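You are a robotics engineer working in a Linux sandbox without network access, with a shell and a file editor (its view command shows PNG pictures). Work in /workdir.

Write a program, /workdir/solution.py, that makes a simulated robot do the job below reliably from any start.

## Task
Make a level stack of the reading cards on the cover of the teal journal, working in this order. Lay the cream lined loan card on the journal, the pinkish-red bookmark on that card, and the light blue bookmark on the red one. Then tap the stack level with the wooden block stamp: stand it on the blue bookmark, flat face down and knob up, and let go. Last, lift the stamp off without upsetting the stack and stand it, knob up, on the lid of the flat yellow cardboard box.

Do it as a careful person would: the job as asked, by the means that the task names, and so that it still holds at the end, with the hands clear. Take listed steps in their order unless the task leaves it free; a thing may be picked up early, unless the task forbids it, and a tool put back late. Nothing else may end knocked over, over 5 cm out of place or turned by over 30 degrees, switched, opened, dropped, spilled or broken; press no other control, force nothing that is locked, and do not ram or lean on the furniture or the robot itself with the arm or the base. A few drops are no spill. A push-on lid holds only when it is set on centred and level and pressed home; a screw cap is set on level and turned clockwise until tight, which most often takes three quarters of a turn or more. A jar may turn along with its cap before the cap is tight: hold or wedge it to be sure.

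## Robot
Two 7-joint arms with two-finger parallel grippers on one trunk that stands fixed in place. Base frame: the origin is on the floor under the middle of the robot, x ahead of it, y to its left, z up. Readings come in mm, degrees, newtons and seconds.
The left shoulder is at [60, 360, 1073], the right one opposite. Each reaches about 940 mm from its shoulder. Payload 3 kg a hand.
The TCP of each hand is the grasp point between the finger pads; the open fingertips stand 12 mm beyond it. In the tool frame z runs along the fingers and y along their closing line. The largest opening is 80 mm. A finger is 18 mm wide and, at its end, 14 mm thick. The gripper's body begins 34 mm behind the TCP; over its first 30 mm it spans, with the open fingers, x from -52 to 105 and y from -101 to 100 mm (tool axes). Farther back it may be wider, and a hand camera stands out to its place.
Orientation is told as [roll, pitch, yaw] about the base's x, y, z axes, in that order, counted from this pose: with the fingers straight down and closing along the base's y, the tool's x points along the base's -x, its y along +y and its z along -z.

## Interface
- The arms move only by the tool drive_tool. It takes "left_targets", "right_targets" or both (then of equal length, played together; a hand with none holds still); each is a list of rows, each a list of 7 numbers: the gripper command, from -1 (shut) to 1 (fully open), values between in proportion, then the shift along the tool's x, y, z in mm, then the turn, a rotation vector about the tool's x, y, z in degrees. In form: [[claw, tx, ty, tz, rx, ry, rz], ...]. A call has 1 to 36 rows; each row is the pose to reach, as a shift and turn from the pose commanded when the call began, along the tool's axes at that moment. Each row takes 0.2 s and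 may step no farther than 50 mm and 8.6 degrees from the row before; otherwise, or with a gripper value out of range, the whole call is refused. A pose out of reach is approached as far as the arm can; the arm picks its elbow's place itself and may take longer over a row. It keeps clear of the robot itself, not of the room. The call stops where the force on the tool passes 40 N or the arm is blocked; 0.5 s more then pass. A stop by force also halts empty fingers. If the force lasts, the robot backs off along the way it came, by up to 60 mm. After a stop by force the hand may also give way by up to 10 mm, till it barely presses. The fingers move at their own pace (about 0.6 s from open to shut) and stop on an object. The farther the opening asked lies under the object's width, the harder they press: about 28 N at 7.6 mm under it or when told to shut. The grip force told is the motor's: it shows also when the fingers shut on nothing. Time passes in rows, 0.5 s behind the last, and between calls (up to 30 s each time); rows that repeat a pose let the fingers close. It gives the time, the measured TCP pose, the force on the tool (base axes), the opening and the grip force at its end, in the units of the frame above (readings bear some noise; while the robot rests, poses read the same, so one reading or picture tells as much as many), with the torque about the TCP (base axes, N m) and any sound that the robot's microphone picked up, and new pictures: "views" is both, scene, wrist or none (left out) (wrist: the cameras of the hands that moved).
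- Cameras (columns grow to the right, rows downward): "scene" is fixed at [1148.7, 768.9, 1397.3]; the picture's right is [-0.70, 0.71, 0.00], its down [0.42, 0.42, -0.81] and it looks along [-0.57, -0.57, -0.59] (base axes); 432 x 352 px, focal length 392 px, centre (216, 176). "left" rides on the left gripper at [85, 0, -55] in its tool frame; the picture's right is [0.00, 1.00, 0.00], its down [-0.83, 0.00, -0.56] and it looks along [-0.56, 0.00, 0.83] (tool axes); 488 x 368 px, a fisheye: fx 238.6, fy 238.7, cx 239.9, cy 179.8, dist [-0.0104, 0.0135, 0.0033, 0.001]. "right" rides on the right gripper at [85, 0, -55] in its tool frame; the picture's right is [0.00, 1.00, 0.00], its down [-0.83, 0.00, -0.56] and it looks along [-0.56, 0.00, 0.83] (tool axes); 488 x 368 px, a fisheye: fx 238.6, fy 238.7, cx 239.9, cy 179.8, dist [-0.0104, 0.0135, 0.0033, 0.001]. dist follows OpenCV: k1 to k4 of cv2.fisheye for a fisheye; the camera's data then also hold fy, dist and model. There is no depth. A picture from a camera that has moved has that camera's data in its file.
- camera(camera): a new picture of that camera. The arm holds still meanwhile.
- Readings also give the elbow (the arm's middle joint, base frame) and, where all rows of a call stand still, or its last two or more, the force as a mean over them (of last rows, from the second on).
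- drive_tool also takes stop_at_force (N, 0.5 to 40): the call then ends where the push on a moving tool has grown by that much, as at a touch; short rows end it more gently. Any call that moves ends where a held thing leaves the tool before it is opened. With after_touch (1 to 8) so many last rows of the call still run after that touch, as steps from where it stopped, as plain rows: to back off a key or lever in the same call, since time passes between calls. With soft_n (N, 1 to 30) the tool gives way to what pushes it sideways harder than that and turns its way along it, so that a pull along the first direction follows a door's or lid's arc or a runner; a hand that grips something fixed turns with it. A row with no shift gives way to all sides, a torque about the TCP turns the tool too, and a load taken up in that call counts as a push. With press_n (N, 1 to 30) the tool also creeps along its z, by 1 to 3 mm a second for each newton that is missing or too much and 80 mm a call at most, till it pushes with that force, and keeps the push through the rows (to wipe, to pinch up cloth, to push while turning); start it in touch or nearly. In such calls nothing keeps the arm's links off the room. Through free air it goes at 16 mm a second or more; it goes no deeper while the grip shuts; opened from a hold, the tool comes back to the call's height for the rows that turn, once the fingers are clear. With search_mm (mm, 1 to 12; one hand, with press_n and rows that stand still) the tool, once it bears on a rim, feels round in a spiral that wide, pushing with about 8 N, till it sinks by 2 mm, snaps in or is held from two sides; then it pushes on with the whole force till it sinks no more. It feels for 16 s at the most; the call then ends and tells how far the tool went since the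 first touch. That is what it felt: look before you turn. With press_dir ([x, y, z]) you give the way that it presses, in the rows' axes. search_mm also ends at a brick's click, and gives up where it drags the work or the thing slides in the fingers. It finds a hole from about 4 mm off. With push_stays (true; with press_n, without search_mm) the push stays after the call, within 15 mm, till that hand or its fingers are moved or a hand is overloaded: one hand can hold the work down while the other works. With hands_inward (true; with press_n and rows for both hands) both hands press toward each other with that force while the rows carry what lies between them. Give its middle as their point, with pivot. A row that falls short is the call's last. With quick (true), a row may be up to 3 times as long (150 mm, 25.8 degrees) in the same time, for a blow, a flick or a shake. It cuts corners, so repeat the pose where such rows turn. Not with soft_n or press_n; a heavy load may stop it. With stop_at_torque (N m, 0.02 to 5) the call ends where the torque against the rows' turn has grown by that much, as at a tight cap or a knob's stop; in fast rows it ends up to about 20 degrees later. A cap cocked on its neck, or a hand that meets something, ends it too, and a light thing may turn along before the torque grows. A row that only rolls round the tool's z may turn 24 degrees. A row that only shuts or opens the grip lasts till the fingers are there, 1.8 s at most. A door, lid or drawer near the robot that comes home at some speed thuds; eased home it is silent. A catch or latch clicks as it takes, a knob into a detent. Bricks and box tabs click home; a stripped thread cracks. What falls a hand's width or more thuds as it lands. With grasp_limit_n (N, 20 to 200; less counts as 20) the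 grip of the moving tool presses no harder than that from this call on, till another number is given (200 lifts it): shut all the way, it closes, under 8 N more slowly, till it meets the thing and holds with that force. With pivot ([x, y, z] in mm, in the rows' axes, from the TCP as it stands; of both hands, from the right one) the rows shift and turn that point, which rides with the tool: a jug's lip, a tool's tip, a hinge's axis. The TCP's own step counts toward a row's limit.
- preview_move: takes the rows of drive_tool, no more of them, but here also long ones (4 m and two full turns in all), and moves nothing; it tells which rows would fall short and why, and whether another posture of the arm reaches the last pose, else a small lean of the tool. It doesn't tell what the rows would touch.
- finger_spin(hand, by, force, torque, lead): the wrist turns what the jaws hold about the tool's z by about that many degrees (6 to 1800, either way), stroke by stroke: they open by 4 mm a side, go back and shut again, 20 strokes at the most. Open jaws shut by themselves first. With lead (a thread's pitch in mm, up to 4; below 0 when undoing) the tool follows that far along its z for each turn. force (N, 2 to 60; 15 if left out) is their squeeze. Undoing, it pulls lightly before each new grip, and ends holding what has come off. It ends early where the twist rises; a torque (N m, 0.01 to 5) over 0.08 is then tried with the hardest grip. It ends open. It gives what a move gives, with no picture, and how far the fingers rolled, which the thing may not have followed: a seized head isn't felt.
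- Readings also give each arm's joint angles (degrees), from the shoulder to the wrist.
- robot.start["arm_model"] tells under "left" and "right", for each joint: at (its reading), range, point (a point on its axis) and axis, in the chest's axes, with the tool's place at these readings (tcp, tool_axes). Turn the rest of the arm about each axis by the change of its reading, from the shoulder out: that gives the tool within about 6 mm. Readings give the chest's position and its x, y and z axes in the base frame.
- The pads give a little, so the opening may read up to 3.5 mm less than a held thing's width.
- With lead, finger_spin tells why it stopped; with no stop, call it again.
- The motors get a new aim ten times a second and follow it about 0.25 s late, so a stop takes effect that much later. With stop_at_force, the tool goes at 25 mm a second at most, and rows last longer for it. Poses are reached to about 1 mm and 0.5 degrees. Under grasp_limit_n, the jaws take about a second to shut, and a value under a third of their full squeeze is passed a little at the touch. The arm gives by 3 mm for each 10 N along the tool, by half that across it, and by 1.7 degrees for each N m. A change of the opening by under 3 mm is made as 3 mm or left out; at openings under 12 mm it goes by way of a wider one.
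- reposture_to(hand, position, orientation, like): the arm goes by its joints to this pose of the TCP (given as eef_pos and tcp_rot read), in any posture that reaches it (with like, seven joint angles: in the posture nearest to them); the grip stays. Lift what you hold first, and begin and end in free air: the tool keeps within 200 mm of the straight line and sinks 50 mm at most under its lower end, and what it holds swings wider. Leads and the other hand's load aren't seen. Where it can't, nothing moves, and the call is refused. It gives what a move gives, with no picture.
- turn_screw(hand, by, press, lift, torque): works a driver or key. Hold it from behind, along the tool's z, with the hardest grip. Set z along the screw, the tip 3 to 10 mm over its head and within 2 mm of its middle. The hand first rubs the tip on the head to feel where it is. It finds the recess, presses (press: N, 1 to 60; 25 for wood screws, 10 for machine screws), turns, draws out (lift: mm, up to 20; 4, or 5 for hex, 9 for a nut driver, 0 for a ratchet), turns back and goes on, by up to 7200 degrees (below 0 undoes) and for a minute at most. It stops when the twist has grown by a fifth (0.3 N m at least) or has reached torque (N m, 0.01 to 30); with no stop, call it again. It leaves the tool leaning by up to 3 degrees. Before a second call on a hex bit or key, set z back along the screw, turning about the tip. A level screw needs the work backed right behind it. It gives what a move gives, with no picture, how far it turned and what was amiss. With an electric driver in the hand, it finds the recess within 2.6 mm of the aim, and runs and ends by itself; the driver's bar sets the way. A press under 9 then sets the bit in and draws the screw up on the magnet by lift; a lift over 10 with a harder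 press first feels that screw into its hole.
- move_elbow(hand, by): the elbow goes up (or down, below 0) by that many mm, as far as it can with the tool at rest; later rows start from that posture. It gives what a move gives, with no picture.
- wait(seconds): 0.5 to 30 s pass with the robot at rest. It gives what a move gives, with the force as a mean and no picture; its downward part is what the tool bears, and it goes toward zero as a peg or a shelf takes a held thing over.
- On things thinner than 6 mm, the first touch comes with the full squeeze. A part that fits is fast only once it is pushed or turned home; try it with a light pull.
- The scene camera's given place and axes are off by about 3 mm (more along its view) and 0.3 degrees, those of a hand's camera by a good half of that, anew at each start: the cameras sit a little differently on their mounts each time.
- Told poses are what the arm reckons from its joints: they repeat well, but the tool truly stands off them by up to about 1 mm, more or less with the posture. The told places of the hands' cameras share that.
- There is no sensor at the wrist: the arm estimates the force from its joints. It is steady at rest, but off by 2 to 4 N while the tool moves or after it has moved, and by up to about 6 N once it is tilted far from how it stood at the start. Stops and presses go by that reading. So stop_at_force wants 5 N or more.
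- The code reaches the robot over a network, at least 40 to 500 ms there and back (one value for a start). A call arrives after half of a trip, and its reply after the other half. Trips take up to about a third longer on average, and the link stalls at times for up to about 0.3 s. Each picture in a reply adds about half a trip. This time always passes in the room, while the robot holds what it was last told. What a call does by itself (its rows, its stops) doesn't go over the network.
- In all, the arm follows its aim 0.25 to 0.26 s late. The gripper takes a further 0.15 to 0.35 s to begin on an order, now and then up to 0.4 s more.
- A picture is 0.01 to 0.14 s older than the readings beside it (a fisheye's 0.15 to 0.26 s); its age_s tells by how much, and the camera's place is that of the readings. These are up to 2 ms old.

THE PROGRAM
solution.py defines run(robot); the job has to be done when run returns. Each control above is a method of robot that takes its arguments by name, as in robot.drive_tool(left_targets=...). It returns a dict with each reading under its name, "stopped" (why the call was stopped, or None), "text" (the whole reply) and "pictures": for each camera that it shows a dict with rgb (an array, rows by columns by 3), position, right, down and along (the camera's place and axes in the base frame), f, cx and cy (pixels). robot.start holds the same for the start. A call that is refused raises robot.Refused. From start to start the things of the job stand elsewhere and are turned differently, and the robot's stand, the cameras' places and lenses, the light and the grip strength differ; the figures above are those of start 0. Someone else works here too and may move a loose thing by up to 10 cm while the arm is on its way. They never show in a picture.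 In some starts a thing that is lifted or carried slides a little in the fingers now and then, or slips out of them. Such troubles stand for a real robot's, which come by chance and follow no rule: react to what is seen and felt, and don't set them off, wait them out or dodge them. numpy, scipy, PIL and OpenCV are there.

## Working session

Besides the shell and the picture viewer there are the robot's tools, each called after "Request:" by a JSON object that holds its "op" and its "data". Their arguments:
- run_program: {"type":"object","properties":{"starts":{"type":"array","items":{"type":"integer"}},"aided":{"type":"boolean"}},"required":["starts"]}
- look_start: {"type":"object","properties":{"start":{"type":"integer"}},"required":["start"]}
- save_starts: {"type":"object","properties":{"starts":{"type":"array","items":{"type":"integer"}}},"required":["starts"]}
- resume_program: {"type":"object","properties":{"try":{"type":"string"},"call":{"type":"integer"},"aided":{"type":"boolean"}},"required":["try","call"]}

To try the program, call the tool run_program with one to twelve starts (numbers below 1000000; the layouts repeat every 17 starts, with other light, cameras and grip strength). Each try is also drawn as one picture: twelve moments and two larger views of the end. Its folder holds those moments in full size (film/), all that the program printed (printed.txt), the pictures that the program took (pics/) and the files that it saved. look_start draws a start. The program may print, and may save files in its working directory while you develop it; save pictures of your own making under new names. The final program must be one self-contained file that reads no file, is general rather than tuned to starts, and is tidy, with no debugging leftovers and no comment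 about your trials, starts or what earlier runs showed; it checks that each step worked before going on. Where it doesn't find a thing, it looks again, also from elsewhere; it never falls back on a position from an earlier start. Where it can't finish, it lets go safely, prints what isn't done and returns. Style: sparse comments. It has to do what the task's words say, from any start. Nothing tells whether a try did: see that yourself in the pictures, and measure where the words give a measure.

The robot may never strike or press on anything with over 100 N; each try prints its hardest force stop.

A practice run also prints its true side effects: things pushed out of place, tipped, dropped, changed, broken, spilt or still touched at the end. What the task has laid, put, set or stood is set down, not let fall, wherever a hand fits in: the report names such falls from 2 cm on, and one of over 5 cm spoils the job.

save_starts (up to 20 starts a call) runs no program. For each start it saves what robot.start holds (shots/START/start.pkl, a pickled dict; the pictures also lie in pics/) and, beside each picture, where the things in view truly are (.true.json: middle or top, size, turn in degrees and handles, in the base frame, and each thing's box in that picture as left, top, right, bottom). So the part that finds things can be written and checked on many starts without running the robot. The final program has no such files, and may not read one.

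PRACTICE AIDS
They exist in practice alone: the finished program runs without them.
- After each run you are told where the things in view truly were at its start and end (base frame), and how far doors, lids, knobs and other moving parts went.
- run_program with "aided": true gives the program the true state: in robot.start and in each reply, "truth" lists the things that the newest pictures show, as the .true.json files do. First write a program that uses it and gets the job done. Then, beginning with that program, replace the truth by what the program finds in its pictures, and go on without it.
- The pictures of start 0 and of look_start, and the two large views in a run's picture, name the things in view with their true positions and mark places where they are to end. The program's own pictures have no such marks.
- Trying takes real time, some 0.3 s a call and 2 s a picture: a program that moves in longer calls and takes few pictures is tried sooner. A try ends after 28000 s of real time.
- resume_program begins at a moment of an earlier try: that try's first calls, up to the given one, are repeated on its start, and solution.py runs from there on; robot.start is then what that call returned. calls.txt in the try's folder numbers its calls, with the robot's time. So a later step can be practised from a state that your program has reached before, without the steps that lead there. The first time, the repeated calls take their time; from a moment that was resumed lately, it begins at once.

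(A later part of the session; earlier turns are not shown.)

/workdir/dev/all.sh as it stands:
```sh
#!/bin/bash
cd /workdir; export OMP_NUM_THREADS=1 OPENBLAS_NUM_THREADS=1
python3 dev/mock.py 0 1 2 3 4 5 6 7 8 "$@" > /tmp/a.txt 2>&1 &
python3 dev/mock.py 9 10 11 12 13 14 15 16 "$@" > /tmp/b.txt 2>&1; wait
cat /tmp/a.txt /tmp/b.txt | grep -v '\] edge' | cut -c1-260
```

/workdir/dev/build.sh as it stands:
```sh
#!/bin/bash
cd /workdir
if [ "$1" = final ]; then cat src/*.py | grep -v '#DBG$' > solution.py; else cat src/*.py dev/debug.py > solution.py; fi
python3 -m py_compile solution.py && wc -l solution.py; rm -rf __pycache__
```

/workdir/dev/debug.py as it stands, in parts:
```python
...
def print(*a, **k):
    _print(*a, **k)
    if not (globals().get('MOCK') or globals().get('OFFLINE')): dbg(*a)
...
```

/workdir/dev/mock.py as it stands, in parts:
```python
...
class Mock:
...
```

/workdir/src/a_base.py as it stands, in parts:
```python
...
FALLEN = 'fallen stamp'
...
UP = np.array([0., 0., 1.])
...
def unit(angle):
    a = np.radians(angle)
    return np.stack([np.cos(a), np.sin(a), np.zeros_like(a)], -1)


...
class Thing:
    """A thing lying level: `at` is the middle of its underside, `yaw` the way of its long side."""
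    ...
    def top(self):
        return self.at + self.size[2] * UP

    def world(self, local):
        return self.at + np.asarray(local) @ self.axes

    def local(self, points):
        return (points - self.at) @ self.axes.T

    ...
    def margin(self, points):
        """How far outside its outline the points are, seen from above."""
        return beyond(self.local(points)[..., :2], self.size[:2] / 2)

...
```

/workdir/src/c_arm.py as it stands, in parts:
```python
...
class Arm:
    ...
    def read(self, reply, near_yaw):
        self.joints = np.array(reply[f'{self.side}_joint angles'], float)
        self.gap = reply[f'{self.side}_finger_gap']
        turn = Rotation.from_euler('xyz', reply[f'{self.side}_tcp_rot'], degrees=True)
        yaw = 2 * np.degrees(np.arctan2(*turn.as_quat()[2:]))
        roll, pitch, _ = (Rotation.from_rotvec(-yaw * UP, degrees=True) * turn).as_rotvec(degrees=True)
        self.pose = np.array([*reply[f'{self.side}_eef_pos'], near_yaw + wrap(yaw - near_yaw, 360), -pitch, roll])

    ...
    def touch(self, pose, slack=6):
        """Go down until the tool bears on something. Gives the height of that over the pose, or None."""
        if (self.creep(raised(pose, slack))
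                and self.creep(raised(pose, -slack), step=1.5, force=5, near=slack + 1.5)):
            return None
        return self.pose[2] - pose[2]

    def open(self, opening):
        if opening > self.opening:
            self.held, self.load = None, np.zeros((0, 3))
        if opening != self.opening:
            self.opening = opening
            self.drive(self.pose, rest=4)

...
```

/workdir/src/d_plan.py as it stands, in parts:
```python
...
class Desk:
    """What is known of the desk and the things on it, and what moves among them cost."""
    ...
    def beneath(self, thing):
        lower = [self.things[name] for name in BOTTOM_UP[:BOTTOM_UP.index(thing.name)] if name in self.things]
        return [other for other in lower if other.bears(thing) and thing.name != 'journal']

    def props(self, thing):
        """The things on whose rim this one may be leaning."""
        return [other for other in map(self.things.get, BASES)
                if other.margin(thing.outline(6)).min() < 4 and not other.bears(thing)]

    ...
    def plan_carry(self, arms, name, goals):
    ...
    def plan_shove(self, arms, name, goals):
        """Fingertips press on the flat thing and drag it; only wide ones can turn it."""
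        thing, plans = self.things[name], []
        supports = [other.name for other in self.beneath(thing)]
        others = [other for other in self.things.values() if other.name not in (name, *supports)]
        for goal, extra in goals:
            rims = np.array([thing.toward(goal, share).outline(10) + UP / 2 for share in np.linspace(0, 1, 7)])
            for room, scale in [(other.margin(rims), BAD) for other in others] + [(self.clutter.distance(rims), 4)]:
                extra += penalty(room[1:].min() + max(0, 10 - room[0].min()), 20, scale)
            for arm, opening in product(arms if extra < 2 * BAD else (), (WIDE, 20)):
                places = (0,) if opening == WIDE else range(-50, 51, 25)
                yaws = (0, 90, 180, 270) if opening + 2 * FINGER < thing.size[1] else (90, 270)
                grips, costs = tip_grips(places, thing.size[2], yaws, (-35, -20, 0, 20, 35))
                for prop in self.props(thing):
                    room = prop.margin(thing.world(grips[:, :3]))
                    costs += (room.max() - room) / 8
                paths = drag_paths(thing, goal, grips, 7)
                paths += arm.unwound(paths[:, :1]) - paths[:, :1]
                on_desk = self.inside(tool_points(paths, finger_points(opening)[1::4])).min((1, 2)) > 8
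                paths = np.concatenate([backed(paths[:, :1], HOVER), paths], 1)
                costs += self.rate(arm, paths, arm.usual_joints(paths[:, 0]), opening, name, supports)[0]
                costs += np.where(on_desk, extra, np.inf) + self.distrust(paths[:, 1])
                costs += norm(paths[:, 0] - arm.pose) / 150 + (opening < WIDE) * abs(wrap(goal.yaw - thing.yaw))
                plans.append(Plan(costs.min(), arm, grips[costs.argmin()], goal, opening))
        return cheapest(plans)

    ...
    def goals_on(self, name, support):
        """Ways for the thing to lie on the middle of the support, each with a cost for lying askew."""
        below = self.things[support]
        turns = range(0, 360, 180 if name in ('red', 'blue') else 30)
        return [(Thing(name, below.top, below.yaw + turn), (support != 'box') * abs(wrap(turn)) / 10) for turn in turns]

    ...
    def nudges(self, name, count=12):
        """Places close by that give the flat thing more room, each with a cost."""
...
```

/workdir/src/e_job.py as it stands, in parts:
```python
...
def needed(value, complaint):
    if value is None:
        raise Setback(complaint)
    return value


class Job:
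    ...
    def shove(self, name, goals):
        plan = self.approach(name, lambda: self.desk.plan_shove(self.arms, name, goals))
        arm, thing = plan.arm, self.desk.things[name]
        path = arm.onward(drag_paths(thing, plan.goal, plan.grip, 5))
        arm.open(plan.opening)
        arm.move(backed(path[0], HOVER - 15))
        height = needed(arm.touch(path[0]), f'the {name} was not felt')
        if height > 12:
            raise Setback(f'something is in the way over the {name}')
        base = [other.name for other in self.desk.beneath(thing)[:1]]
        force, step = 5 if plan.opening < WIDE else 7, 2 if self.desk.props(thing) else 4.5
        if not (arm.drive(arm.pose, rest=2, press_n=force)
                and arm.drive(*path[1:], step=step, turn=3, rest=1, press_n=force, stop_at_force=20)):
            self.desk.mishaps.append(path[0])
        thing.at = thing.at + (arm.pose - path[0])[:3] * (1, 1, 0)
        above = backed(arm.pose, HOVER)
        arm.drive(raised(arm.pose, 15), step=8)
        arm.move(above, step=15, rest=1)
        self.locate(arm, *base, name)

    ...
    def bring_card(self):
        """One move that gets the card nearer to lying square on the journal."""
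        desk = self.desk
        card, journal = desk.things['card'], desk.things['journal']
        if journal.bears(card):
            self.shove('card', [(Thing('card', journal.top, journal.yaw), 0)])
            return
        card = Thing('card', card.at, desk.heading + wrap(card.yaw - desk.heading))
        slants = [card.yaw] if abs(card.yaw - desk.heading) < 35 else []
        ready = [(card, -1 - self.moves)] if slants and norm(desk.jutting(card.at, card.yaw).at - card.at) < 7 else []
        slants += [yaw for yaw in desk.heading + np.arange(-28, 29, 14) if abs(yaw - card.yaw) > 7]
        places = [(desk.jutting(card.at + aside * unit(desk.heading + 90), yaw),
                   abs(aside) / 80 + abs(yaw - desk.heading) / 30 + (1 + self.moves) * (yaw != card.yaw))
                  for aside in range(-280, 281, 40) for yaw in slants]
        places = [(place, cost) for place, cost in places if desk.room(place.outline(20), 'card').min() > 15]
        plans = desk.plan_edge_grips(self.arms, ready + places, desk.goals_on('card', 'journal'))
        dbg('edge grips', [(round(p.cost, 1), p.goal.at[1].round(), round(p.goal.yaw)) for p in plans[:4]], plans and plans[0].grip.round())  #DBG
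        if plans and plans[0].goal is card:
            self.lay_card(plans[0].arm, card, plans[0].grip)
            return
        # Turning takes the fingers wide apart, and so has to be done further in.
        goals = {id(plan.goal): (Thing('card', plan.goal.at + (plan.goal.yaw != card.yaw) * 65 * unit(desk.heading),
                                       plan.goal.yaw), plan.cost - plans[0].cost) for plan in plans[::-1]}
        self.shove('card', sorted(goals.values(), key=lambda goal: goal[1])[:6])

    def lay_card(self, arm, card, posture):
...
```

```bash
cd /workdir && dev/build.sh && time dev/all.sh
```

```text
1549 solution.py
0 calls 137 pics 30 sim 228s cpu 11s margin 13 | caL1 caL1 reL2 blL9 stL6 stL6 | ['lay [0.] [675. 191. 777.] -47']
1 calls 143 pics 30 sim 253s cpu 12s margin 14 | caL1 caL1 reL2 blL2 stL4 stR9 | ['lay [0.] [598.  61. 777.] -66']
2 calls 139 pics 30 sim 235s cpu 12s margin 22 | caL1 caL1 reR2 blR2 stR3 stR5 | ['lay [1.9] [583.  37. 777.] -77']
3 calls 131 pics 28 sim 229s cpu 9s margin 19 | caL2 reL2 blL5 stL5 stR6 | ['lay [0.] [680. -45. 777.] -98']
4 calls 144 pics 30 sim 262s cpu 13s margin 17 | caL1 caL1 reL18 blL7 stL2 stR9 | ['lay [0.] [645. 171. 777.] -93']
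5 calls 140 pics 30 sim 245s cpu 12s margin 17 | caL1 caL1 reL2 blL3 stL3 stR10 | ['lay [0.] [577. 188. 777.] -85']
6 calls 143 pics 30 sim 255s cpu 12s margin 16 | caL1 caL1 reL3 blL3 stL9 stR10 | ['lay [0.] [784.  87. 777.] 2']
7 calls 142 pics 30 sim 247s cpu 12s margin 17 | caL1 caL1 reL2 blL6 stL3 stR9 | ['lay [0.] [632. 193. 777.] -98']
8 calls 145 pics 30 sim 269s cpu 12s margin 20 | caL1 caL1 reL2 blL7 stL2 stR9 | ['lay [0.2] [661. 181. 777.] 3']
9 calls 148 pics 30 sim 267s cpu 12s margin 22 | caL1 caL2 reL4 blR8 stL8 stR6 | ['lay [0.] [692. -29. 777.] -116']
10 calls 148 pics 30 sim 265s cpu 11s margin 17 | caL1 caL1 reL2 blR9 stL8 stR8 | ['lay [0.] [615. 171. 777.] -121']
11 calls 141 pics 30 sim 258s cpu 12s margin 20 | caL1 caL1 reL2 blL3 stL1 stL7 | ['lay [0.4] [645. 248. 777.] 17']
12 calls 140 pics 30 sim 247s cpu 11s margin 16 | caL1 caL1 reR3 blR4 stL8 stL6 | ['lay [0.3] [694. 105. 777.] -16']
13 calls 160 pics 32 sim 293s cpu 19s margin 5 | caL1 caL6 caL1 reL2 blL8 stL1 stL4 | ['lay [0.] [615. 193. 777.] -82']
14 calls 146 pics 32 sim 241s cpu 11s margin 17 | caL1 caL1 caL0 reL4 blL15 stL3 stL4 | ['lay [3.] [651. 280. 777.] -104']
15 calls 148 pics 30 sim 283s cpu 13s margin 17 | caL1 caL0 reL2 blL7 stL2 stR11 | ['lay [0.4] [648. 193. 777.] 0']
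16 calls 147 pics 32 sim 252s cpu 12s margin 18 | caL2 caL2 caL0 reL3 blL3 stL11 stL7 | ['lay [3.] [652. 242. 777.] -112']
real	2m12.875s
user	4m7.019s
sys	0m2.660s
```

```bash
cd /workdir && time dev/all.sh -j 21 -s 7
```

```text
0 calls 233 pics 58 sim 384s cpu 19s margin 15 | caL2 reL2 blL6 blL11 stL4 faL15 faL2 UPR0 stL3 stL5 | ['lay [0.] [696. 255. 777.] -59']
1 calls 200 pics 46 sim 343s cpu 19s margin 11 | caL3 reL2 blL2 stL12 faL14 faL3 UPR0 stL3 stR8 | ['lay [0.] [658.  73. 777.] -57']
2 calls 330 pics 142 sim 437s cpu 48s margin 18 | caL1 caL1 reL4 blL4 | ['lay [0.] [637.  53. 777.] 11'] Setback: there is no way to handle the blue Setback: there is no way to handle the blue Setback: there is no way to handle the blue
3 calls 252 pics 61 sim 430s cpu 26s margin 11 | caL1 caL1 caL4 caL1 reL2 blL2 stL7 faL5 UPR0 stL3 stR7 | ['lay [0.] [706.  20. 777.] -114']
4 calls 149 pics 30 sim 276s cpu 13s margin 19 | caL1 caL1 reL3 blR10 stL9 stR8 | ['lay [0.] [640. 176. 777.] -108']
5 calls 623 pics 160 sim 1042s cpu 77s margin 17 | caL1 caL1 caL10 caL0 caL1 caL6 caL0 caL1 reL3 reL8 reL4 blL4 stL8 faL16 faL2 UPR0 stL2 stR9 faL16 faL3 UPR0 stR8 faR14 faR5 faR2 UPR0 stR3 faR7 UPR0 stR4 | ['lay [0.] [573. 195. 777.] -90']
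6 calls 399 pics 152 sim 566s cpu 22s margin 16 | caL1 caL0 caL1 caL4 reL7 blR9 blR14 blL12 | ['lay [3.7] [816. 109. 777.] 30'] Setback: there is no way to handle the stamp Setback: there is no way to handle the stamp Setback: there is no way to handle the sta
7 calls 305 pics 76 sim 507s cpu 28s margin 17 | caL1 reL2 blL7 blR9 stR4 faL16 faL3 UPR0 stL2 faL28 faL2 UPR0 stL2 stR8 | ['lay [0.] [605. 138. 777.] -86']
8 calls 235 pics 57 sim 394s cpu 18s margin 17 | caL1 caL1 reL11 blL4 stL3 stR8 faL10 UPR0 faR5 UPR0 stR2 | ['lay [0.] [589. 117. 777.] -89']
9 calls 353 pics 145 sim 481s cpu 29s margin 23 | caL25 caL2 reR4 blR2 stL8 | ['lay [0.1] [720. -47. 777.] -43'] Setback: there is no way to handle the card Setback: there is no way to handle the card Setback: there is no way to handle the card
10 calls 141 pics 30 sim 241s cpu 13s margin 18 | caL2 caL1 reL2 blR9 stR4 stR3 | ['lay [0.] [631. 100. 777.] 10']
11 calls 456 pics 121 sim 755s cpu 51s margin 5 | caL1 reL2 blL3 stL1 faL17 faL3 UPR0 stL2 faL14 faL8 UPR0 stL2 stL7 faL9 UPR0 stL6 faL16 faL3 UPR0 stL6 faR6 UPR0 stR2 | ['lay [0.] [605. 257. 777.] -34']
12 calls 284 pics 67 sim 471s cpu 30s margin 17 | caL2 caL1 caL3 caL0 caL1 caL0 reL3 blL2 stL2 stL6 faR13 faR2 UPR0 stR2 | ['lay [3.] [697. 205. 777.] -105']
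13 calls 431 pics 92 sim 876s cpu 44s margin 18 | caL1 caL1 caL5 caL1 caR1 reR3 reL8 blL5 stL1 faL16 faL2 UPR0 stL2 stL7 faL9 UPR0 stL6 | ['lay [3.] [611. 193. 777.] 27']
14 calls 283 pics 72 sim 468s cpu 22s margin 7 | caL1 caL1 reL10 blL3 stL2 stL5 faL5 UPR0 faL7 UPR0 stL4 faR6 UPR0 stR2 | ['lay [2.] [627. 237. 777.] -27']
15 calls 227 pics 56 sim 389s cpu 17s margin 14 | caL3 caL3 reL2 blR22 blL11 stL2 stR10 | ['lay [0.] [647. 194. 777.] -40'] Setback: there is no way to set the blue down
16 calls 348 pics 89 sim 586s cpu 28s margin 7 | caL1 caL1 caL1 reL2 blL4 stL4 faR9 UPR0 faR9 UPR0 stR4 stR6 faR9 UPR0 stR2 faR4 UPR0 stR2 | ['lay [3.1] [680. 234. 777.] -29']
real	4m58.861s
user	9m1.212s
sys	0m4.156s
```

```bash
cd /workdir && cat dev/mock.py; for n in 2 6 9; do echo == $n; grep -nE 'plan|Setback|DONE|SLIP|slip|flat|stamp' dev/mock/$n.txt | cut -c1-170 | awk '/Setback/{c++} c<2' | tail -22; done
```

```text
"""Kinematic stand-in for the robot: python3 dev/mock.py LAYOUT... [-v] [-j seed]"""
import sys, pickle, glob, time, io, contextlib, traceback, os
sys.path.insert(0, '/workdir/dev')
from data import truth_of
MOCK = True
for f in sorted(glob.glob('/workdir/src/*.py')) + ['/workdir/dev/debug.py']: exec(compile(open(f).read(), f, 'exec'))
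real_edge, RealClutter = find_edge, Clutter
rng = np.random.default_rng(0)

def stored_views(n):
    fs = [f for f in glob.glob('/workdir/runs/*/views1.pkl') if int(f.split('start')[1].split('/')[0]) % 17 == n]
    def tool_of(p):
        y=p['right']; x=-0.8272*p['down']-0.5619*p['along']; z=np.cross(x,y); R=np.array([x,y,z]).T
        return p['position']-R@[85,0,-55],R,80
    if fs: pics = pickle.load(open(sorted(fs)[-1], 'rb'))
    elif n < 9:
        rs = pickle.load(open(f'/workdir/runs/006_start{17+n}/survey.pkl', 'rb'))
        pics = [r['pictures'][c] for r in rs for c in ('left', 'right')] + [rs[0]['pictures']['scene']]
    else:
        s = pickle.load(open(f'/workdir/shots/{n}/start.pkl', 'rb'))['pictures']; pics = [s['left'], s['right']] * 2 + [s['scene']]
    return [View(p, tool_of(p)) for p in pics[:-1]] + [View(pics[-1])]

class Mock:
    class Refused(Exception): pass
    def __init__(s, n, jitter=None):
        s.start = pickle.load(open(f'/workdir/shots/{n}/start.pkl', 'rb'))
        s.things = {k: Thing(k, np.array([*v[0], 760.]), float(v[1])) for k, v in truth_of(n).items()}
        s.views = stored_views(n); s.edge = real_edge(s.views[:-1], 760.)
        s.clutter = RealClutter(s.views, 760., s.edge, s.things.values())
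        s.clock, s.held, s.pics, s.worst = 0, None, 0, 99
        if jitter is not None:
            r = np.random.default_rng(jitter + 100 * n)
            for t in s.things.values():
                for _ in range(200):
                    new = Thing(t.name, t.at + r.uniform(0, 100) * unit(r.uniform(0, 360)), r.uniform(0, 180))
                    rim = new.outline(8) + UP
                    if min(o.distance(rim).min() for o in s.things.values() if o is not t) > 8 and s.clutter.distance(rim).min() > 5 and ((rim - s.edge[0]) @ unit(s.edge[1])).min() > 0:
                        t.at, t.yaw = new.at, new.yaw; break
        s.arms = {k: Arm(s, k) for k in ('left', 'right')}
    def reply(s, stopped=None):
        r = {'stopped': stopped, 'clock': s.clock}
        for k, a in s.arms.items():
            r.update({k + '_eef_pos': a.pose[:3].tolist(), k + '_tcp_rot': Rotation.from_matrix(frames(a.pose) @ TOOL_DOWN).as_euler('xyz', degrees=True).tolist(),
                      k + '_joint angles': a.joints.tolist(), k + '_finger_gap': a.gap, k + '_ft_force': [0, 0, 0]})
        return r
    def floor(s, p, skip):
        return max([760.] + [t.top[2] for t in s.things.values() if t.name not in skip and t.name not in STAMPS and t.margin(p) < 0])
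    def drive_tool(s, stop_at_force=None, press_n=None, press_dir=None, **kw):
        (key, rows), = kw.items(); a = s.arms[key.split('_')[0]]; rows = np.array(rows)
        d = np.diff(np.vstack([np.zeros(7), rows]), axis=0)
        if len(rows) > 36 or norm(d[:, 1:4]).max() > 50 or norm(d[:, 4:]).max() > 8.6 or abs(rows[:, 0]).max() > 1: raise s.Refused('rows')
        F, p0, stopped = frames(a.pose), a.pose.copy(), None
        for row in rows:
            R = F @ Rotation.from_rotvec(row[4:], degrees=True).as_matrix(); old = a.pose
            a.read({a.side + '_joint angles': a.joints, a.side + '_finger_gap': a.gap, a.side + '_eef_pos': p0[:3] + F @ row[1:4], a.side + '_tcp_rot': Rotation.from_matrix(R @ TOOL_DOWN).as_euler('xyz', degrees=True)}, a.pose[3])
            q, miss, _ = a.solve(a.pose[None], a.joints, 12); a.joints = q[0]; s.clock += .2
            s.worst = min(s.worst, np.minimum(q - a.low, a.high - q).min())
            if miss[0] > 8: a.pose = old; stopped = 'out of reach'; break
            if s.held and s.held[0] is a:
                t = s.things[s.held[1]]; t.at = tool_points(a.pose, s.held[2][None])[0]; t.yaw = a.pose[3] + s.held[3]
                if t.name == FALLEN and a.pose[4] > 40:
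                    del s.things[FALLEN]; t = s.things['stamp'] = Thing('stamp', backed(a.pose, -4)[:3] - 60 * UP, a.pose[3] + 90)
                    s.held = a, 'stamp', (t.at - a.pose[:3]) @ frames(a.pose), 90; print('[0 0s] plan UP right 0'); print('stop_at_force')
                if SLIP and not stop_at_force and norm(a.pose[:2] - old[:2]) > 8 and rng.random() < SLIP * (3 if t.name == 'stamp' else 1):
                    s.held = None; a.gap = 0; stopped = 'left the tool'
                    if t.name == 'stamp':
                        del s.things['stamp']
                        for _ in range(500):
                            new = Thing(FALLEN, (t.at + rng.uniform(0, 90) * unit(rng.uniform(0, 360))) * (1, 1, 0) + 760 * UP, rng.uniform(0, 360)); o = new.outline(8) + UP
                            if min(x.distance(o).min() for x in s.things.values()) > 0 and s.clutter.distance(o).min() > 0 and ((o - s.edge[0]) @ unit(s.edge[1])).min() > 0: break
                        s.things[FALLEN] = new; print('fell', new)
                    else: t.at[2] = s.floor(t.at, [t.name])
                    break
            if stop_at_force and not press_n:
                if s.held and s.held[0] is a and s.held[1] != 'card': depth = s.floor(t.at, [t.name]) - t.at[2]
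                else: depth = max((s.floor(p, []) - p[2]) for p in tool_points(a.pose, finger_points(a.gap)) if (p - s.edge[0]) @ unit(s.edge[1]) > 0 or p[2] > 780) if abs(a.pose[5]) < 40 else -1
                if depth > 0:
                    a.pose = raised(a.pose, depth); stopped = 'touch'
                    if s.held: t.at = t.at + depth * UP
                    break
        if press_n:
            under = [t for t in s.things.values() if t.size[2] < 5 and t.margin(tool_points(p0, np.array([[0, 0, 12.]]))[0]) < 0]
            t = max(under, key=lambda t: t.at[2]); turn = (a.pose[3] - p0[3]) * (.85 if a.gap > 70 else 0)
            c0, c1 = (tool_points(p, np.array([[0, 0, 12.]]))[0] for p in (p0, a.pose))
            t.at = (c1 + Rotation.from_rotvec(turn * UP, degrees=True).apply(t.at - c0)) * (1, 1, 0) + t.at[2] * UP; t.yaw += turn
        want = (rows[-1, 0] + 1) * 40; s.clock += .7
        if s.held and s.held[0] is a:
            if want > 5:
                t = s.things[s.held[1]]
                if t.name == 'card': t.at = t.at - 6 * unit(a.pose[3] - np.sign(-a.pose[5]) * 90)
                t.at[2] = s.floor(t.at, [t.name]); s.held = None; a.gap = want
        else:
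            if want == 0 and a.gap > 0:
                near = [t for t in s.things.values() if t.name in HELD_GAP and t.distance(a.pose[:3]) < 13]
                if near:
                    t = max(near, key=lambda t: t.at[2]); s.held = a, t.name, (t.at - a.pose[:3]) @ frames(a.pose), t.yaw - a.pose[3]
                    want = {'card': .9, 'stamp': 24.4, FALLEN: 24.4}.get(t.name, 35)
            a.gap = want
        return s.reply(stopped)
    def reposture_to(s, hand, position, orientation, like):
        a = s.arms[hand]
        a.read({hand + '_joint angles': like, hand + '_finger_gap': a.gap, hand + '_eef_pos': position, hand + '_tcp_rot': orientation}, 0)
        q, miss, _ = a.solve(a.pose[None], a.joints, 30); a.joints = q[0]; s.clock += 4
        if miss[0] > 2: raise s.Refused('reposture')
        return s.reply()
    def camera(s, camera):
        s.pics += 1
        return {'pictures': s.start['pictures']}

def seen(name, window):
    t = robot.things[name]
    if window[0] < t.at[0] < window[1] and window[2] < t.at[1] < window[3]:
        return Thing(name, t.at + (*rng.normal(0, .8, 2), 0), (t.yaw + rng.normal(0, .5)) % (360 if name == FALLEN else 180))
class View(View):
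    def __init__(self, picture, tool=None, load=None):
        if building: super().__init__(picture, tool, load)
        self.picture = picture; self.eye = np.array(picture['position'])
    def without(self, p): return self
find_flat = lambda views, name, window, level, known=None: seen(name, window)
spine_side = lambda v, j: v
find_stamp = lambda views, name, places: seen(name, (-1e4, 1e4, -1e4, 1e4)) if name in robot.things and len(places) and norm((places - robot.things[name].world(((name == FALLEN) * FALLEN_KNOB, 0, 0)))[:, :2]).min() < 6 else None
desk_level = lambda views: 763.
find_edge = lambda views, level: (robot.edge[0] * (1, 1, 0) + level * UP, robot.edge[1])
Clutter = lambda *a: robot.clutter
if __name__ == '__main__':
    args = sys.argv[1:]; jitter = None
    if '-j' in args: i = args.index('-j'); jitter = int(args[i + 1]); del args[i:i + 2]
    SLIP = 0
    if '-s' in args: i = args.index('-s'); SLIP = .015; rng = np.random.default_rng(int(args[i + 1])); del args[i:i + 2]
    os.makedirs('/workdir/dev/mock', exist_ok=True)
    for n in [int(a) for a in args if a.isdigit()]:
        building = True; robot = Mock(n, jitter); building = False
        out, t0 = io.StringIO(), time.time(); _state.update(n=0, clock=0)
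        with contextlib.redirect_stdout(out):
            try: run(robot)
            except Exception: print('CRASH', traceback.format_exc())
        text = out.getvalue(); open(f'/workdir/dev/mock/{n}.txt', 'w').write(text)
        plans = []
        for l in text.splitlines():
            w = l.replace('fallen stamp', 'fallen').split()
            if len(w) > 5 and w[2] == 'plan' and (not plans or plans[-1][:2] != w[3:5] or moved): plans.append(w[3:6]); moved = False
            if 'stop_at_force' in l: moved = True
        print(n, f'calls {_state["n"]} pics {robot.pics} sim {robot.clock:.0f}s cpu {time.time() - t0:.0f}s margin {robot.worst:.0f} |', ' '.join(f'{p[0][:2]}{p[1][0].upper()}{float(p[2]):.0f}' for p in plans),
              '|', [l.split('] ', 1)[1][:40] for l in text.splitlines() if '] lay' in l][-1:], *[l for l in text.splitlines() if l.startswith(('Setback', 'Not done')) and 'slipped' not in l][:3])
        if 'CRASH' in text: print(text[text.index('CRASH'):][-900:])
== 2
28:[26 30s] plan card left 1.3 [ 0.  0. 13. 90.  0.  0.] 80 [590. 336. 760.] 19
42:[37 51s] plan card left 1.4 [-25.   0.  13.  90.   0.   0.] 20 [535. 211. 760.] 24
83:[67 118s] DONE 1
84:[67 118s] plan red left 4.1 [  0.   0.  12. 180.   0.   0.] 52 [637.  54. 778.] 193
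106:[85 145s] DONE 2
107:[85 145s] plan blue left 3.6 [ 20.   0.  12. 180.   0.   0.] 52 [635.  55. 781.] 193
119:Setback: the blue slipped from the fingers
== 6
28:[26 31s] plan card left 1.2 [ 0.  0. 13. 90.  0.  0.] 80 [623. 366. 760.] 30
42:[37 52s] plan card left 0.0 [ 0.  0. 13. 90.  0.  0.] 80 [629. 246. 760.] 16
54:[47 69s] plan card left 0.6 [ 0.  0. 13.  0.  0.  0.] 20 [564. 244. 760.] 12
94:[76 137s] plan card left 3.7 [  0.   0.  13. 270.   0.   0.] 80 [815. 108. 777.] 62
106:[86 153s] DONE 1
107:[86 153s] plan red left 6.9 [ 20.   0.  12. 180.   0.   0.] 52 [815. 108. 778.] 246
130:[105 186s] DONE 2
131:[105 186s] plan blue right 8.7 [ 0.  0. 12.  0.  0.  0.] 52 [615. -88. 760.] 92
148:Setback: the blue slipped from the fingers
176:[144 246s] plan blue right 13.6 [-40.   0.  12.   0.   0.   0.] 52 [614. -58. 760.] 92
198:[162 273s] plan blue left 12.3 [  0.   0.  12. 180.   0.   0.] 52 [814. 106. 781.] 247
223:[182 307s] DONE 3
== 9
28:Setback: there is no way to handle the card
```

```bash
cd /workdir && cat > /tmp/state.py <<'EOF'
import sys
sys.argv=['x']
exec(open('/workdir/dev/mock.py').read().split("if __name__")[0])
import cv2
def draw(desk, path):
    img = np.full((720,1800,3),255,np.uint8)
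    h = desk.clutter.height
    img[:] = cv2.resize((255-np.minimum(h,200)).astype(np.uint8),(1800,720),interpolation=cv2.INTER_NEAREST)[...,None]
    col={'journal':(128,128,0),'card':(150,200,220),'red':(0,0,255),'blue':(255,150,0),'box':(0,200,255),'stamp':(0,60,130),FALLEN:(200,0,200)}
    for t in desk.things.values():
        p=t.world(np.array([(-.5,-.5,0),(.5,-.5,0),(.5,.5,0),(-.5,.5,0)])*t.size)
        cv2.polylines(img,[np.column_stack([p[:,1]+900,p[:,0]-420]).astype(np.int32)],True,col[t.name],2)
    e=[desk.edge+s*900*unit(desk.heading+90) for s in(-1,1)]
    cv2.line(img,*[(int(p[1]+900),int(p[0]-420)) for p in e],(0,160,0),1)
    return img[::-1,::-1][200:,200:-200]
ims=[]
for n,stop in ((2,'blue'),(6,'stamp'),(9,'card')):
    SLIP=0
    building=True; robot=Mock(n,21); building=False
    d=Desk(760.,(robot.edge[0]*(1,1,0)+760*UP,robot.edge[1])); d.clutter=robot.clutter; d.things=robot.things
    print(n,[(k,t.at[:2].round(),round(t.yaw)) for k,t in robot.things.items()])
    ims.append(draw(d,None))
cv2.imwrite('/tmp/state.png',cv2.resize(np.vstack(ims),None,fx=.7,fy=.7,interpolation=cv2.INTER_AREA))
EOF
OMP_NUM_THREADS=1 python3 /tmp/state.py; sed -n 107,121p dev/mock/2.txt | cut -c1-150
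```

```text
[0 0s] edge 0.6165484423853156 (array([533.6008405 ,  -2.30962718, 760.        ]), (5.0))
2 [('card', array([604., 336.]), 162), ('journal', array([636.,  52.]), 10), ('stamp', array([759.,  57.]), 157), ('box', array([ 680., -405.]), 72), ('blue', array([ 611., -216.]), 119), ('red', array([ 664., -151.]), 140)]
[0 0s] edge 0.7051238333601614 (array([551.50517797,  -0.29664572, 760.        ]), (2.0))
6 [('card', array([620., 365.]), 172), ('journal', array([815., 108.]), 61), ('stamp', array([958., 159.]), 150), ('box', array([ 757., -332.]), 38), ('blue', array([ 664., -245.]), 32), ('red', array([706., -89.]), 72)]
[0 0s] edge 0.6858076387963126 (array([548.50700549,   0.40134421, 760.        ]), (-2.0))
9 [('card', array([694., 420.]), 35), ('journal', array([720., -46.]), 137), ('stamp', array([734., 306.]), 150), ('box', array([ 616., -518.]), 53), ('blue', array([ 674., -175.]), 172), ('red', array([606., -66.]), 128)]
[85 145s] plan blue left 3.6 [ 20.   0.  12. 180.   0.   0.] 52 [635.  55. 781.] 193
[85 145s] route 1 [[635.0, 55.0, 861.0, 13.0], [618.0, -72.0, 851.0, -24.0], [601.0, -198.0, 842.0, -60.0]] 1.4 165.0
[86 149s] l 17  [ 601.  -198.2  841.7  -60.4   -0.     0. ] gap 52.0 F [0 0 0] q [ 40  60  10  60 -10  61 -10] 
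[87 149s] picture left
[88 150s] l 1  [ 601.5 -197.9  826.7  -61.3   -0.     0. ] gap 52.0 F [0 0 0] q [ 40  61  10  59 -10  60 -11] 
[89 152s] l 10 {'stop_at_force': 6} [ 601.5 -197.9  777.7  -61.3   -0.     0. ] gap 52.0 F [0 0 0] q [ 40  67  10  56 -11  57 -11] 
[90 154s] l 9 {'stop_at_force': 5} [ 601.5 -197.9  772.   -61.3   -0.     0. ] gap 52.0 F [0 0 0] q [ 40  68  10  56 -11  57 -11] touch
[91 155s] l 1  [ 601.5 -197.9  772.3  -61.3   -0.     0. ] gap 52.0 F [0 0 0] q [ 40  68  10  56 -11  57 -11] 
[92 156s] l 5  [ 601.5 -197.9  772.3  -61.3   -0.     0. ] gap 35 F [0 0 0] q [ 40  68  10  56 -11  57 -11] 
[93 158s] l 4  [ 601.5 -197.9  797.3  -61.3   -0.     0. ] gap 35 F [0 0 0] q [ 40  64  10  58 -11  58 -11] 
[93 158s] route 1 [[602.0, -198.0, 797.0, -61.0], [608.0, -74.0, 805.0, -24.0], [615.0, 50.0, 813.0, 13.0]] 21.8 114.0
[94 161s] l 17  [612.2  -2.8 809.6  -3.1  -0.    0. ] gap 0.0 F [0 0 0] q [ 34  40  -1 101   1  39  30] left the tool
Setback: the blue slipped from the fingers
[95 163s] l 5  [612.2  -2.8 809.6  -3.1  -0.    0. ] gap 60.0 F [0 0 0] q [ 34  40  -1 101   1  39  30] 
[96 165s] l 6  [612.2  -2.8 859.6  -3.1  -0.    0. ] gap 60.0 F [0 0 0] q [ 34  35  -1 102   1  44  30] 
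```

View /tmp/state.png

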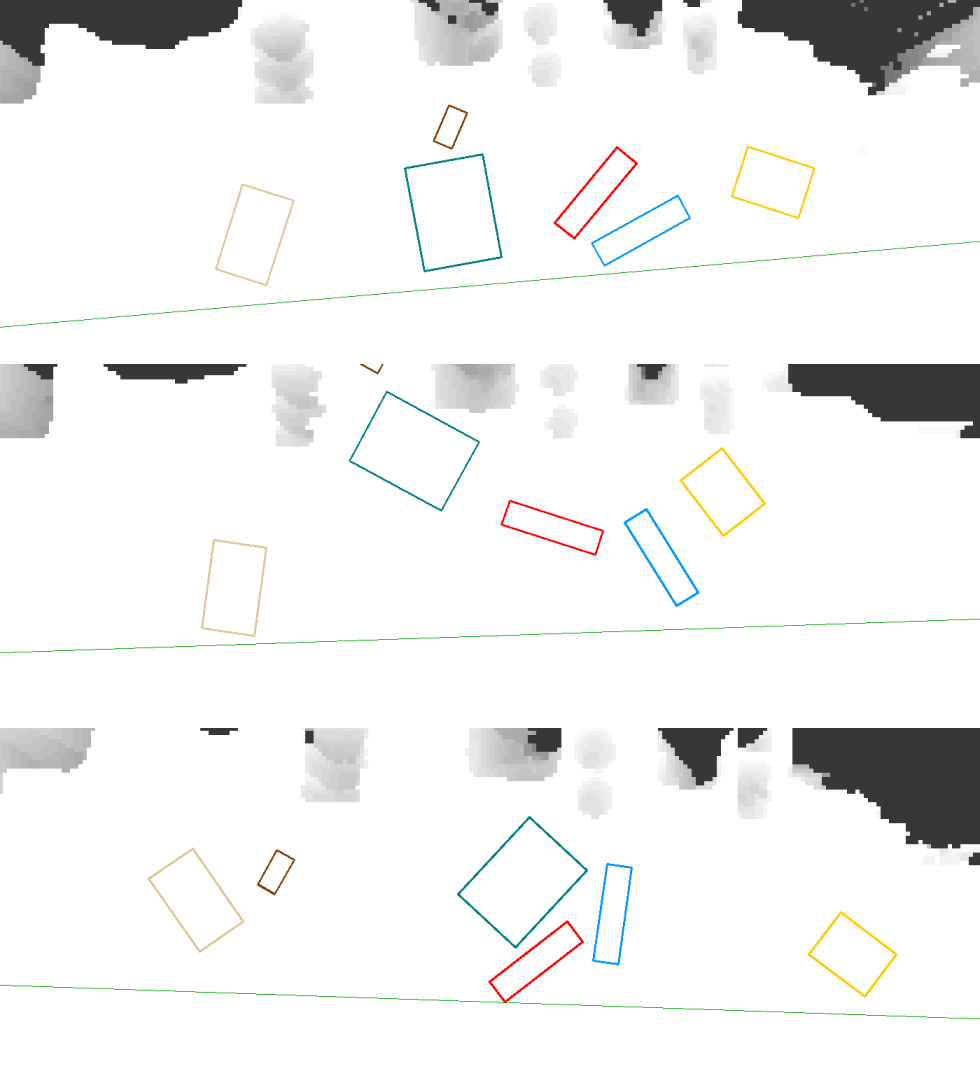

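```bash
cd /workdir && cat > /tmp/c2.py <<'EOF'
import sys
sys.argv=['x']
exec(open('/workdir/dev/mock.py').read().split("if __name__")[0])
SLIP=0
building=True; robot=Mock(2,21); building=False
d=Desk(760.,(robot.edge[0]*(1,1,0)+760*UP,robot.edge[1])); d.clutter=robot.clutter; d.things=robot.things
j=d.things['journal']
d.things['card']=Thing('card',j.top,j.yaw); d.things['red']=Thing('red',d.things['card'].top,j.yaw)
arms=list(robot.arms.values())
for a in arms: a.pose=a.home
for x,y,t in [(-30,-50,-13),(-30,-60,-13),(-30,-53,-13),(-10,-55,-13),(-10,-45,0),(0,-38,0),(0,-25,0),(0,-25,40),(60,-40,60),(-70,0,0),(-72,0,90),(0,-52,90),(0,-76,0),(0,-70,0),(0,-80,0),(0,-90,0)]:
    b=d.things['blue']=Thing('blue',j.world((x,y,0)),j.yaw+t)
    b.at[2]=max([760]+[o.top[2] for o in d.beneath(b)])
    pc=d.plan_carry(arms,'blue',d.goals_on('blue','red')); nd=d.nudges('blue'); ps=d.plan_shove(arms,'blue',nd)
    print((x,y,t),[o.name for o in d.beneath(b)],'props',[o.name for o in d.props(b)],'carry',pc and (round(pc.cost,1),pc.grip.round()),'nudges',len(nd),ps and (round(ps.cost,1),ps.opening,ps.grip.round(),j.local(ps.goal.at).round()))
EOF
OMP_NUM_THREADS=1 python3 /tmp/c2.py
```

```text
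[0 0s] edge 0.6165484423853156 (array([533.6008405 ,  -2.30962718, 760.        ]), (5.0))
(-30, -50, -13) ['journal'] props [] carry None nudges 12 (np.float64(11.2), 20, array([50.,  0., 15., 90.,  0.,  0.]), array([ -31., -135.,   18.]))
(-30, -60, -13) [] props ['journal'] carry None nudges 12 (np.float64(25.3), 20, array([ 50.,  -7.,  18., 270., -35.,   0.]), array([ -49., -112.,    0.]))
(-30, -53, -13) [] props ['journal'] carry None nudges 12 None
(-10, -55, -13) [] props ['journal'] carry None nudges 12 None
(-10, -45, 0) ['journal'] props [] carry None nudges 12 (np.float64(13.4), 20, array([ -0.,  -4.,  17., 270., -20.,   0.]), array([ -11., -130.,   18.]))
(0, -38, 0) ['journal'] props [] carry None nudges 12 (np.float64(16.8), 20, array([ -0.,  -4.,  17., 270., -20.,   0.]), array([  -1., -123.,   18.]))
(0, -25, 0) ['journal', 'card'] props [] carry None nudges 12 (np.float64(15.7), 20, array([ -0.,  -4.,  17., 270., -20.,   0.]), array([  -1., -110.,   18.]))
(0, -25, 40) ['journal', 'card'] props [] carry None nudges 12 (np.float64(11.1), 20, array([-50.,   0.,  15., 270.,   0.,   0.]), array([  -1., -145.,   18.]))
(60, -40, 60) ['journal'] props [] carry (np.float64(14.8), array([-40.,   0.,  12., 180.,   0.,   0.])) nudges 12 (np.float64(15.7), 20, array([-50.,   0.,  15., 270.,   0.,   0.]), array([ 100., -153.,   18.]))
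(-70, 0, 0) [] props ['journal'] carry (np.float64(10.2), array([-40.,   0.,  12.,   0.,   0.,   0.])) nudges 12 None
(-72, 0, 90) [] props ['journal'] carry None nudges 11 None
(0, -52, 90) [] props ['journal'] carry (np.float64(11.0), array([-40.,   0.,  12., 180.,   0.,   0.])) nudges 12 (np.float64(12.0), 20, array([-50.,   0.,  15., 270.,   0.,   0.]), array([  -1., -212.,    0.]))
(0, -76, 0) [] props ['journal'] carry None nudges 12 (np.float64(7.9), 20, array([ 0.,  0., 15., 90.,  0.,  0.]), array([  -0., -131.,    0.]))
(0, -70, 0) [] props ['journal'] carry None nudges 12 (np.float64(13.3), 20, array([ 0.,  0., 15., 90.,  0.,  0.]), array([  -0., -125.,    0.]))
(0, -80, 0) [] props [] carry None nudges 12 (np.float64(5.4), 20, array([ 0.,  0., 15., 90.,  0.,  0.]), array([  -0., -135.,    0.]))
(0, -90, 0) [] props [] carry None nudges 12 (np.float64(4.7), 20, array([ 0.,  0., 15., 90.,  0.,  0.]), array([ -10., -118.,    0.]))
```

```bash
cd /workdir && cat dev/ed.py && python3 - <<'EOF'
import sys; sys.path.insert(0,'dev')
import re
def sub(f,a,b):
    s=open(f).read(); assert s.count(a)==1,(a,s.count(a)); open(f,'w').write(s.replace(a,b))
sub('src/d_plan.py','''        thing, plans = self.things[name], []
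        supports = [other.name for other in self.beneath(thing)]
''','''        thing, plans = self.things[name], []
        supports = [other.name for other in self.beneath(thing) + self.props(thing) if other.margin(thing.at) < 0]
''')
sub('src/e_job.py','''        height = needed(arm.touch(path[0]), f'the {name} was not felt')
        if height > 12:
''','''        height, leaning = needed(arm.touch(path[0]), f'the {name} was not felt'), self.desk.props(thing)
        if height > (25 if leaning else 12):
''')
sub('src/e_job.py','2 if self.desk.props(thing) else 4.5','2 if leaning else 4.5')
sub('src/e_job.py','''        self.shove('card', sorted(goals.values(), key=lambda goal: goal[1])[:6])
''','''        goals = sorted(goals.values(), key=lambda goal: goal[1])[:6]
        self.shove('card', goals if desk.plan_shove(self.arms, 'card', goals) else desk.nudges('card'))
''')
EOF
OMP_NUM_THREADS=1 python3 /tmp/c2.py | cut -c1-200 | sed 's/np.float64//g; s/array//g'; OMP_NUM_THREADS=1 python3 dev/mock.py 9 -j 21 | cut -c1-250; grep -E 'plan|Setback|edge grips' dev/mock/9.txt | head -20 | cut -c1-200
```

```text
def sub(path, old, new):
    path = '/workdir/src/' + path
    s = open(path).read(); assert s.count(old) == 1, (path, old[:60], s.count(old)); open(path, 'w').write(s.replace(old, new))
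def between(path, start, end, new):
    path = '/workdir/src/' + path
    s = open(path).read(); assert s.count(start) == 1, (start, s.count(start)); i = s.index(start); j = s.index(end, i); open(path, 'w').write(s[:i] + new + s[j:])
[0 0s] edge 0.6165484423853156 (([533.6008405 ,  -2.30962718, 760.        ]), (5.0))
(-30, -50, -13) ['journal'] props [] carry None nudges 12 ((11.2), 20, ([50.,  0., 15., 90.,  0.,  0.]), ([ -31., -135.,   18.]))
(-30, -60, -13) [] props ['journal'] carry None nudges 12 ((25.3), 20, ([ 50.,  -7.,  18., 270., -35.,   0.]), ([ -49., -112.,    0.]))
(-30, -53, -13) [] props ['journal'] carry None nudges 12 ((6.8), 80, ([ 0.,  0., 15., 90.,  0.,  0.]), ([ -31., -138.,    0.]))
(-10, -55, -13) [] props ['journal'] carry None nudges 12 ((9.6), 20, ([50.,  0., 15., 90.,  0.,  0.]), ([ -11., -140.,    0.]))
(-10, -45, 0) ['journal'] props [] carry None nudges 12 ((13.4), 20, ([ -0.,  -4.,  17., 270., -20.,   0.]), ([ -11., -130.,   18.]))
(0, -38, 0) ['journal'] props [] carry None nudges 12 ((16.8), 20, ([ -0.,  -4.,  17., 270., -20.,   0.]), ([  -1., -123.,   18.]))
(0, -25, 0) ['journal', 'card'] props [] carry None nudges 12 ((15.7), 20, ([ -0.,  -4.,  17., 270., -20.,   0.]), ([  -1., -110.,   18.]))
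(0, -25, 40) ['journal', 'card'] props [] carry None nudges 12 ((11.1), 20, ([-50.,   0.,  15., 270.,   0.,   0.]), ([  -1., -145.,   18.]))
(60, -40, 60) ['journal'] props [] carry ((14.8), ([-40.,   0.,  12., 180.,   0.,   0.])) nudges 12 ((15.7), 20, ([-50.,   0.,  15., 270.,   0.,   0.]), ([ 100., -15
(-70, 0, 0) [] props ['journal'] carry ((10.2), ([-40.,   0.,  12.,   0.,   0.,   0.])) nudges 12 None
(-72, 0, 90) [] props ['journal'] carry None nudges 11 ((24.4), 20, ([-50.,   4.,  17., 270.,  20.,   0.]), ([ -73., -160.,    0.]))
(0, -52, 90) [] props ['journal'] carry ((11.0), ([-40.,   0.,  12., 180.,   0.,   0.])) nudges 12 ((11.1), 20, ([-50.,   0.,  15., 270.,   0.,   0.]), ([  -1., -212
(0, -76, 0) [] props ['journal'] carry None nudges 12 ((7.9), 20, ([ 0.,  0., 15., 90.,  0.,  0.]), ([  -0., -131.,    0.]))
(0, -70, 0) [] props ['journal'] carry None nudges 12 ((13.3), 20, ([ 0.,  0., 15., 90.,  0.,  0.]), ([  -0., -125.,    0.]))
(0, -80, 0) [] props [] carry None nudges 12 ((5.4), 20, ([ 0.,  0., 15., 90.,  0.,  0.]), ([  -0., -135.,    0.]))
(0, -90, 0) [] props [] carry None nudges 12 ((4.7), 20, ([ 0.,  0., 15., 90.,  0.,  0.]), ([ -10., -118.,    0.]))
[0 0s] edge 0.6858076387963126 (array([548.50700549,   0.40134421, 760.        ]), (-2.0))
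9 calls 161 pics 34 sim 269s cpu 18s margin 19 | caL2 caL1 caL1 caL0 reL4 blL4 stL3 stR6 | ['lay [3.] [720. -47. 777.] -72']
[26 31s] edge grips [((4.7), (304.0), 12), ((4.9), (264.0), 12), ((5.0), (264.0), -2), ((5.2), (224.0), 12)] [  25.   49.   49.   88.  -92.   58. -171.]
[26 31s] plan card left 1.8 [  0.   0.  13. 270.   0.   0.] 20 [665. 430. 760.] 35
[36 46s] edge grips [((5.7), (312.0), 12), ((6.0), (272.0), 12), ((6.0), (272.0), -2), ((6.3), (232.0), 12)] [  26.   50.   49.   86.  -93.   59. -172.]
[36 46s] plan card left 0.9 [  0.   0.  13. 270.   0.   0.] 80 [649. 429. 760.] -16
[47 63s] edge grips [((3.7), (432.0), -21), ((3.7), (432.0), -21), ((3.7), (432.0), -21), ((4.2), (472.0), -21)] [  3. -11. -16. 154.  94.  21. -33.]
[47 63s] plan card left 1.4 [ 25.   0.  13. 270.   0.   0.] 20 [584. 432. 760.] -21
[58 80s] edge grips [((-1.9), (431.0), -21), ((-1.9), (431.0), -21), ((-1.9), (431.0), -21), ((3.7), (431.0), -21)] [  3. -12. -16. 154.  95.  21. -33.]
[77 131s] plan card left 0.1 [ 0.  0. 13. 90.  0.  0.] 80 [718. -47. 777.] 138
[86 145s] plan red left 4.1 [ 40.   0.  12. 180.   0.   0.] 52 [720. -47. 778.] 143
[105 173s] plan blue left 4.2 [ 40.   0.  12. 180.   0.   0.] 52 [719. -48. 781.] 144
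[122 196s] plan stamp left 2.6 [  0.   0.  60. 180.   0.   0.] 60 [720. -47. 784.] 144
[138 222s] plan stamp right 6.2 [  0.   0.  60. 210.   0.   0.] 60 [ 616. -519.  782.] 143
```

```bash
cd /workdir && dev/build.sh && rm -rf /tmp/src_015 && cp -r src /tmp/src_015
```

```text
1550 solution.py
```

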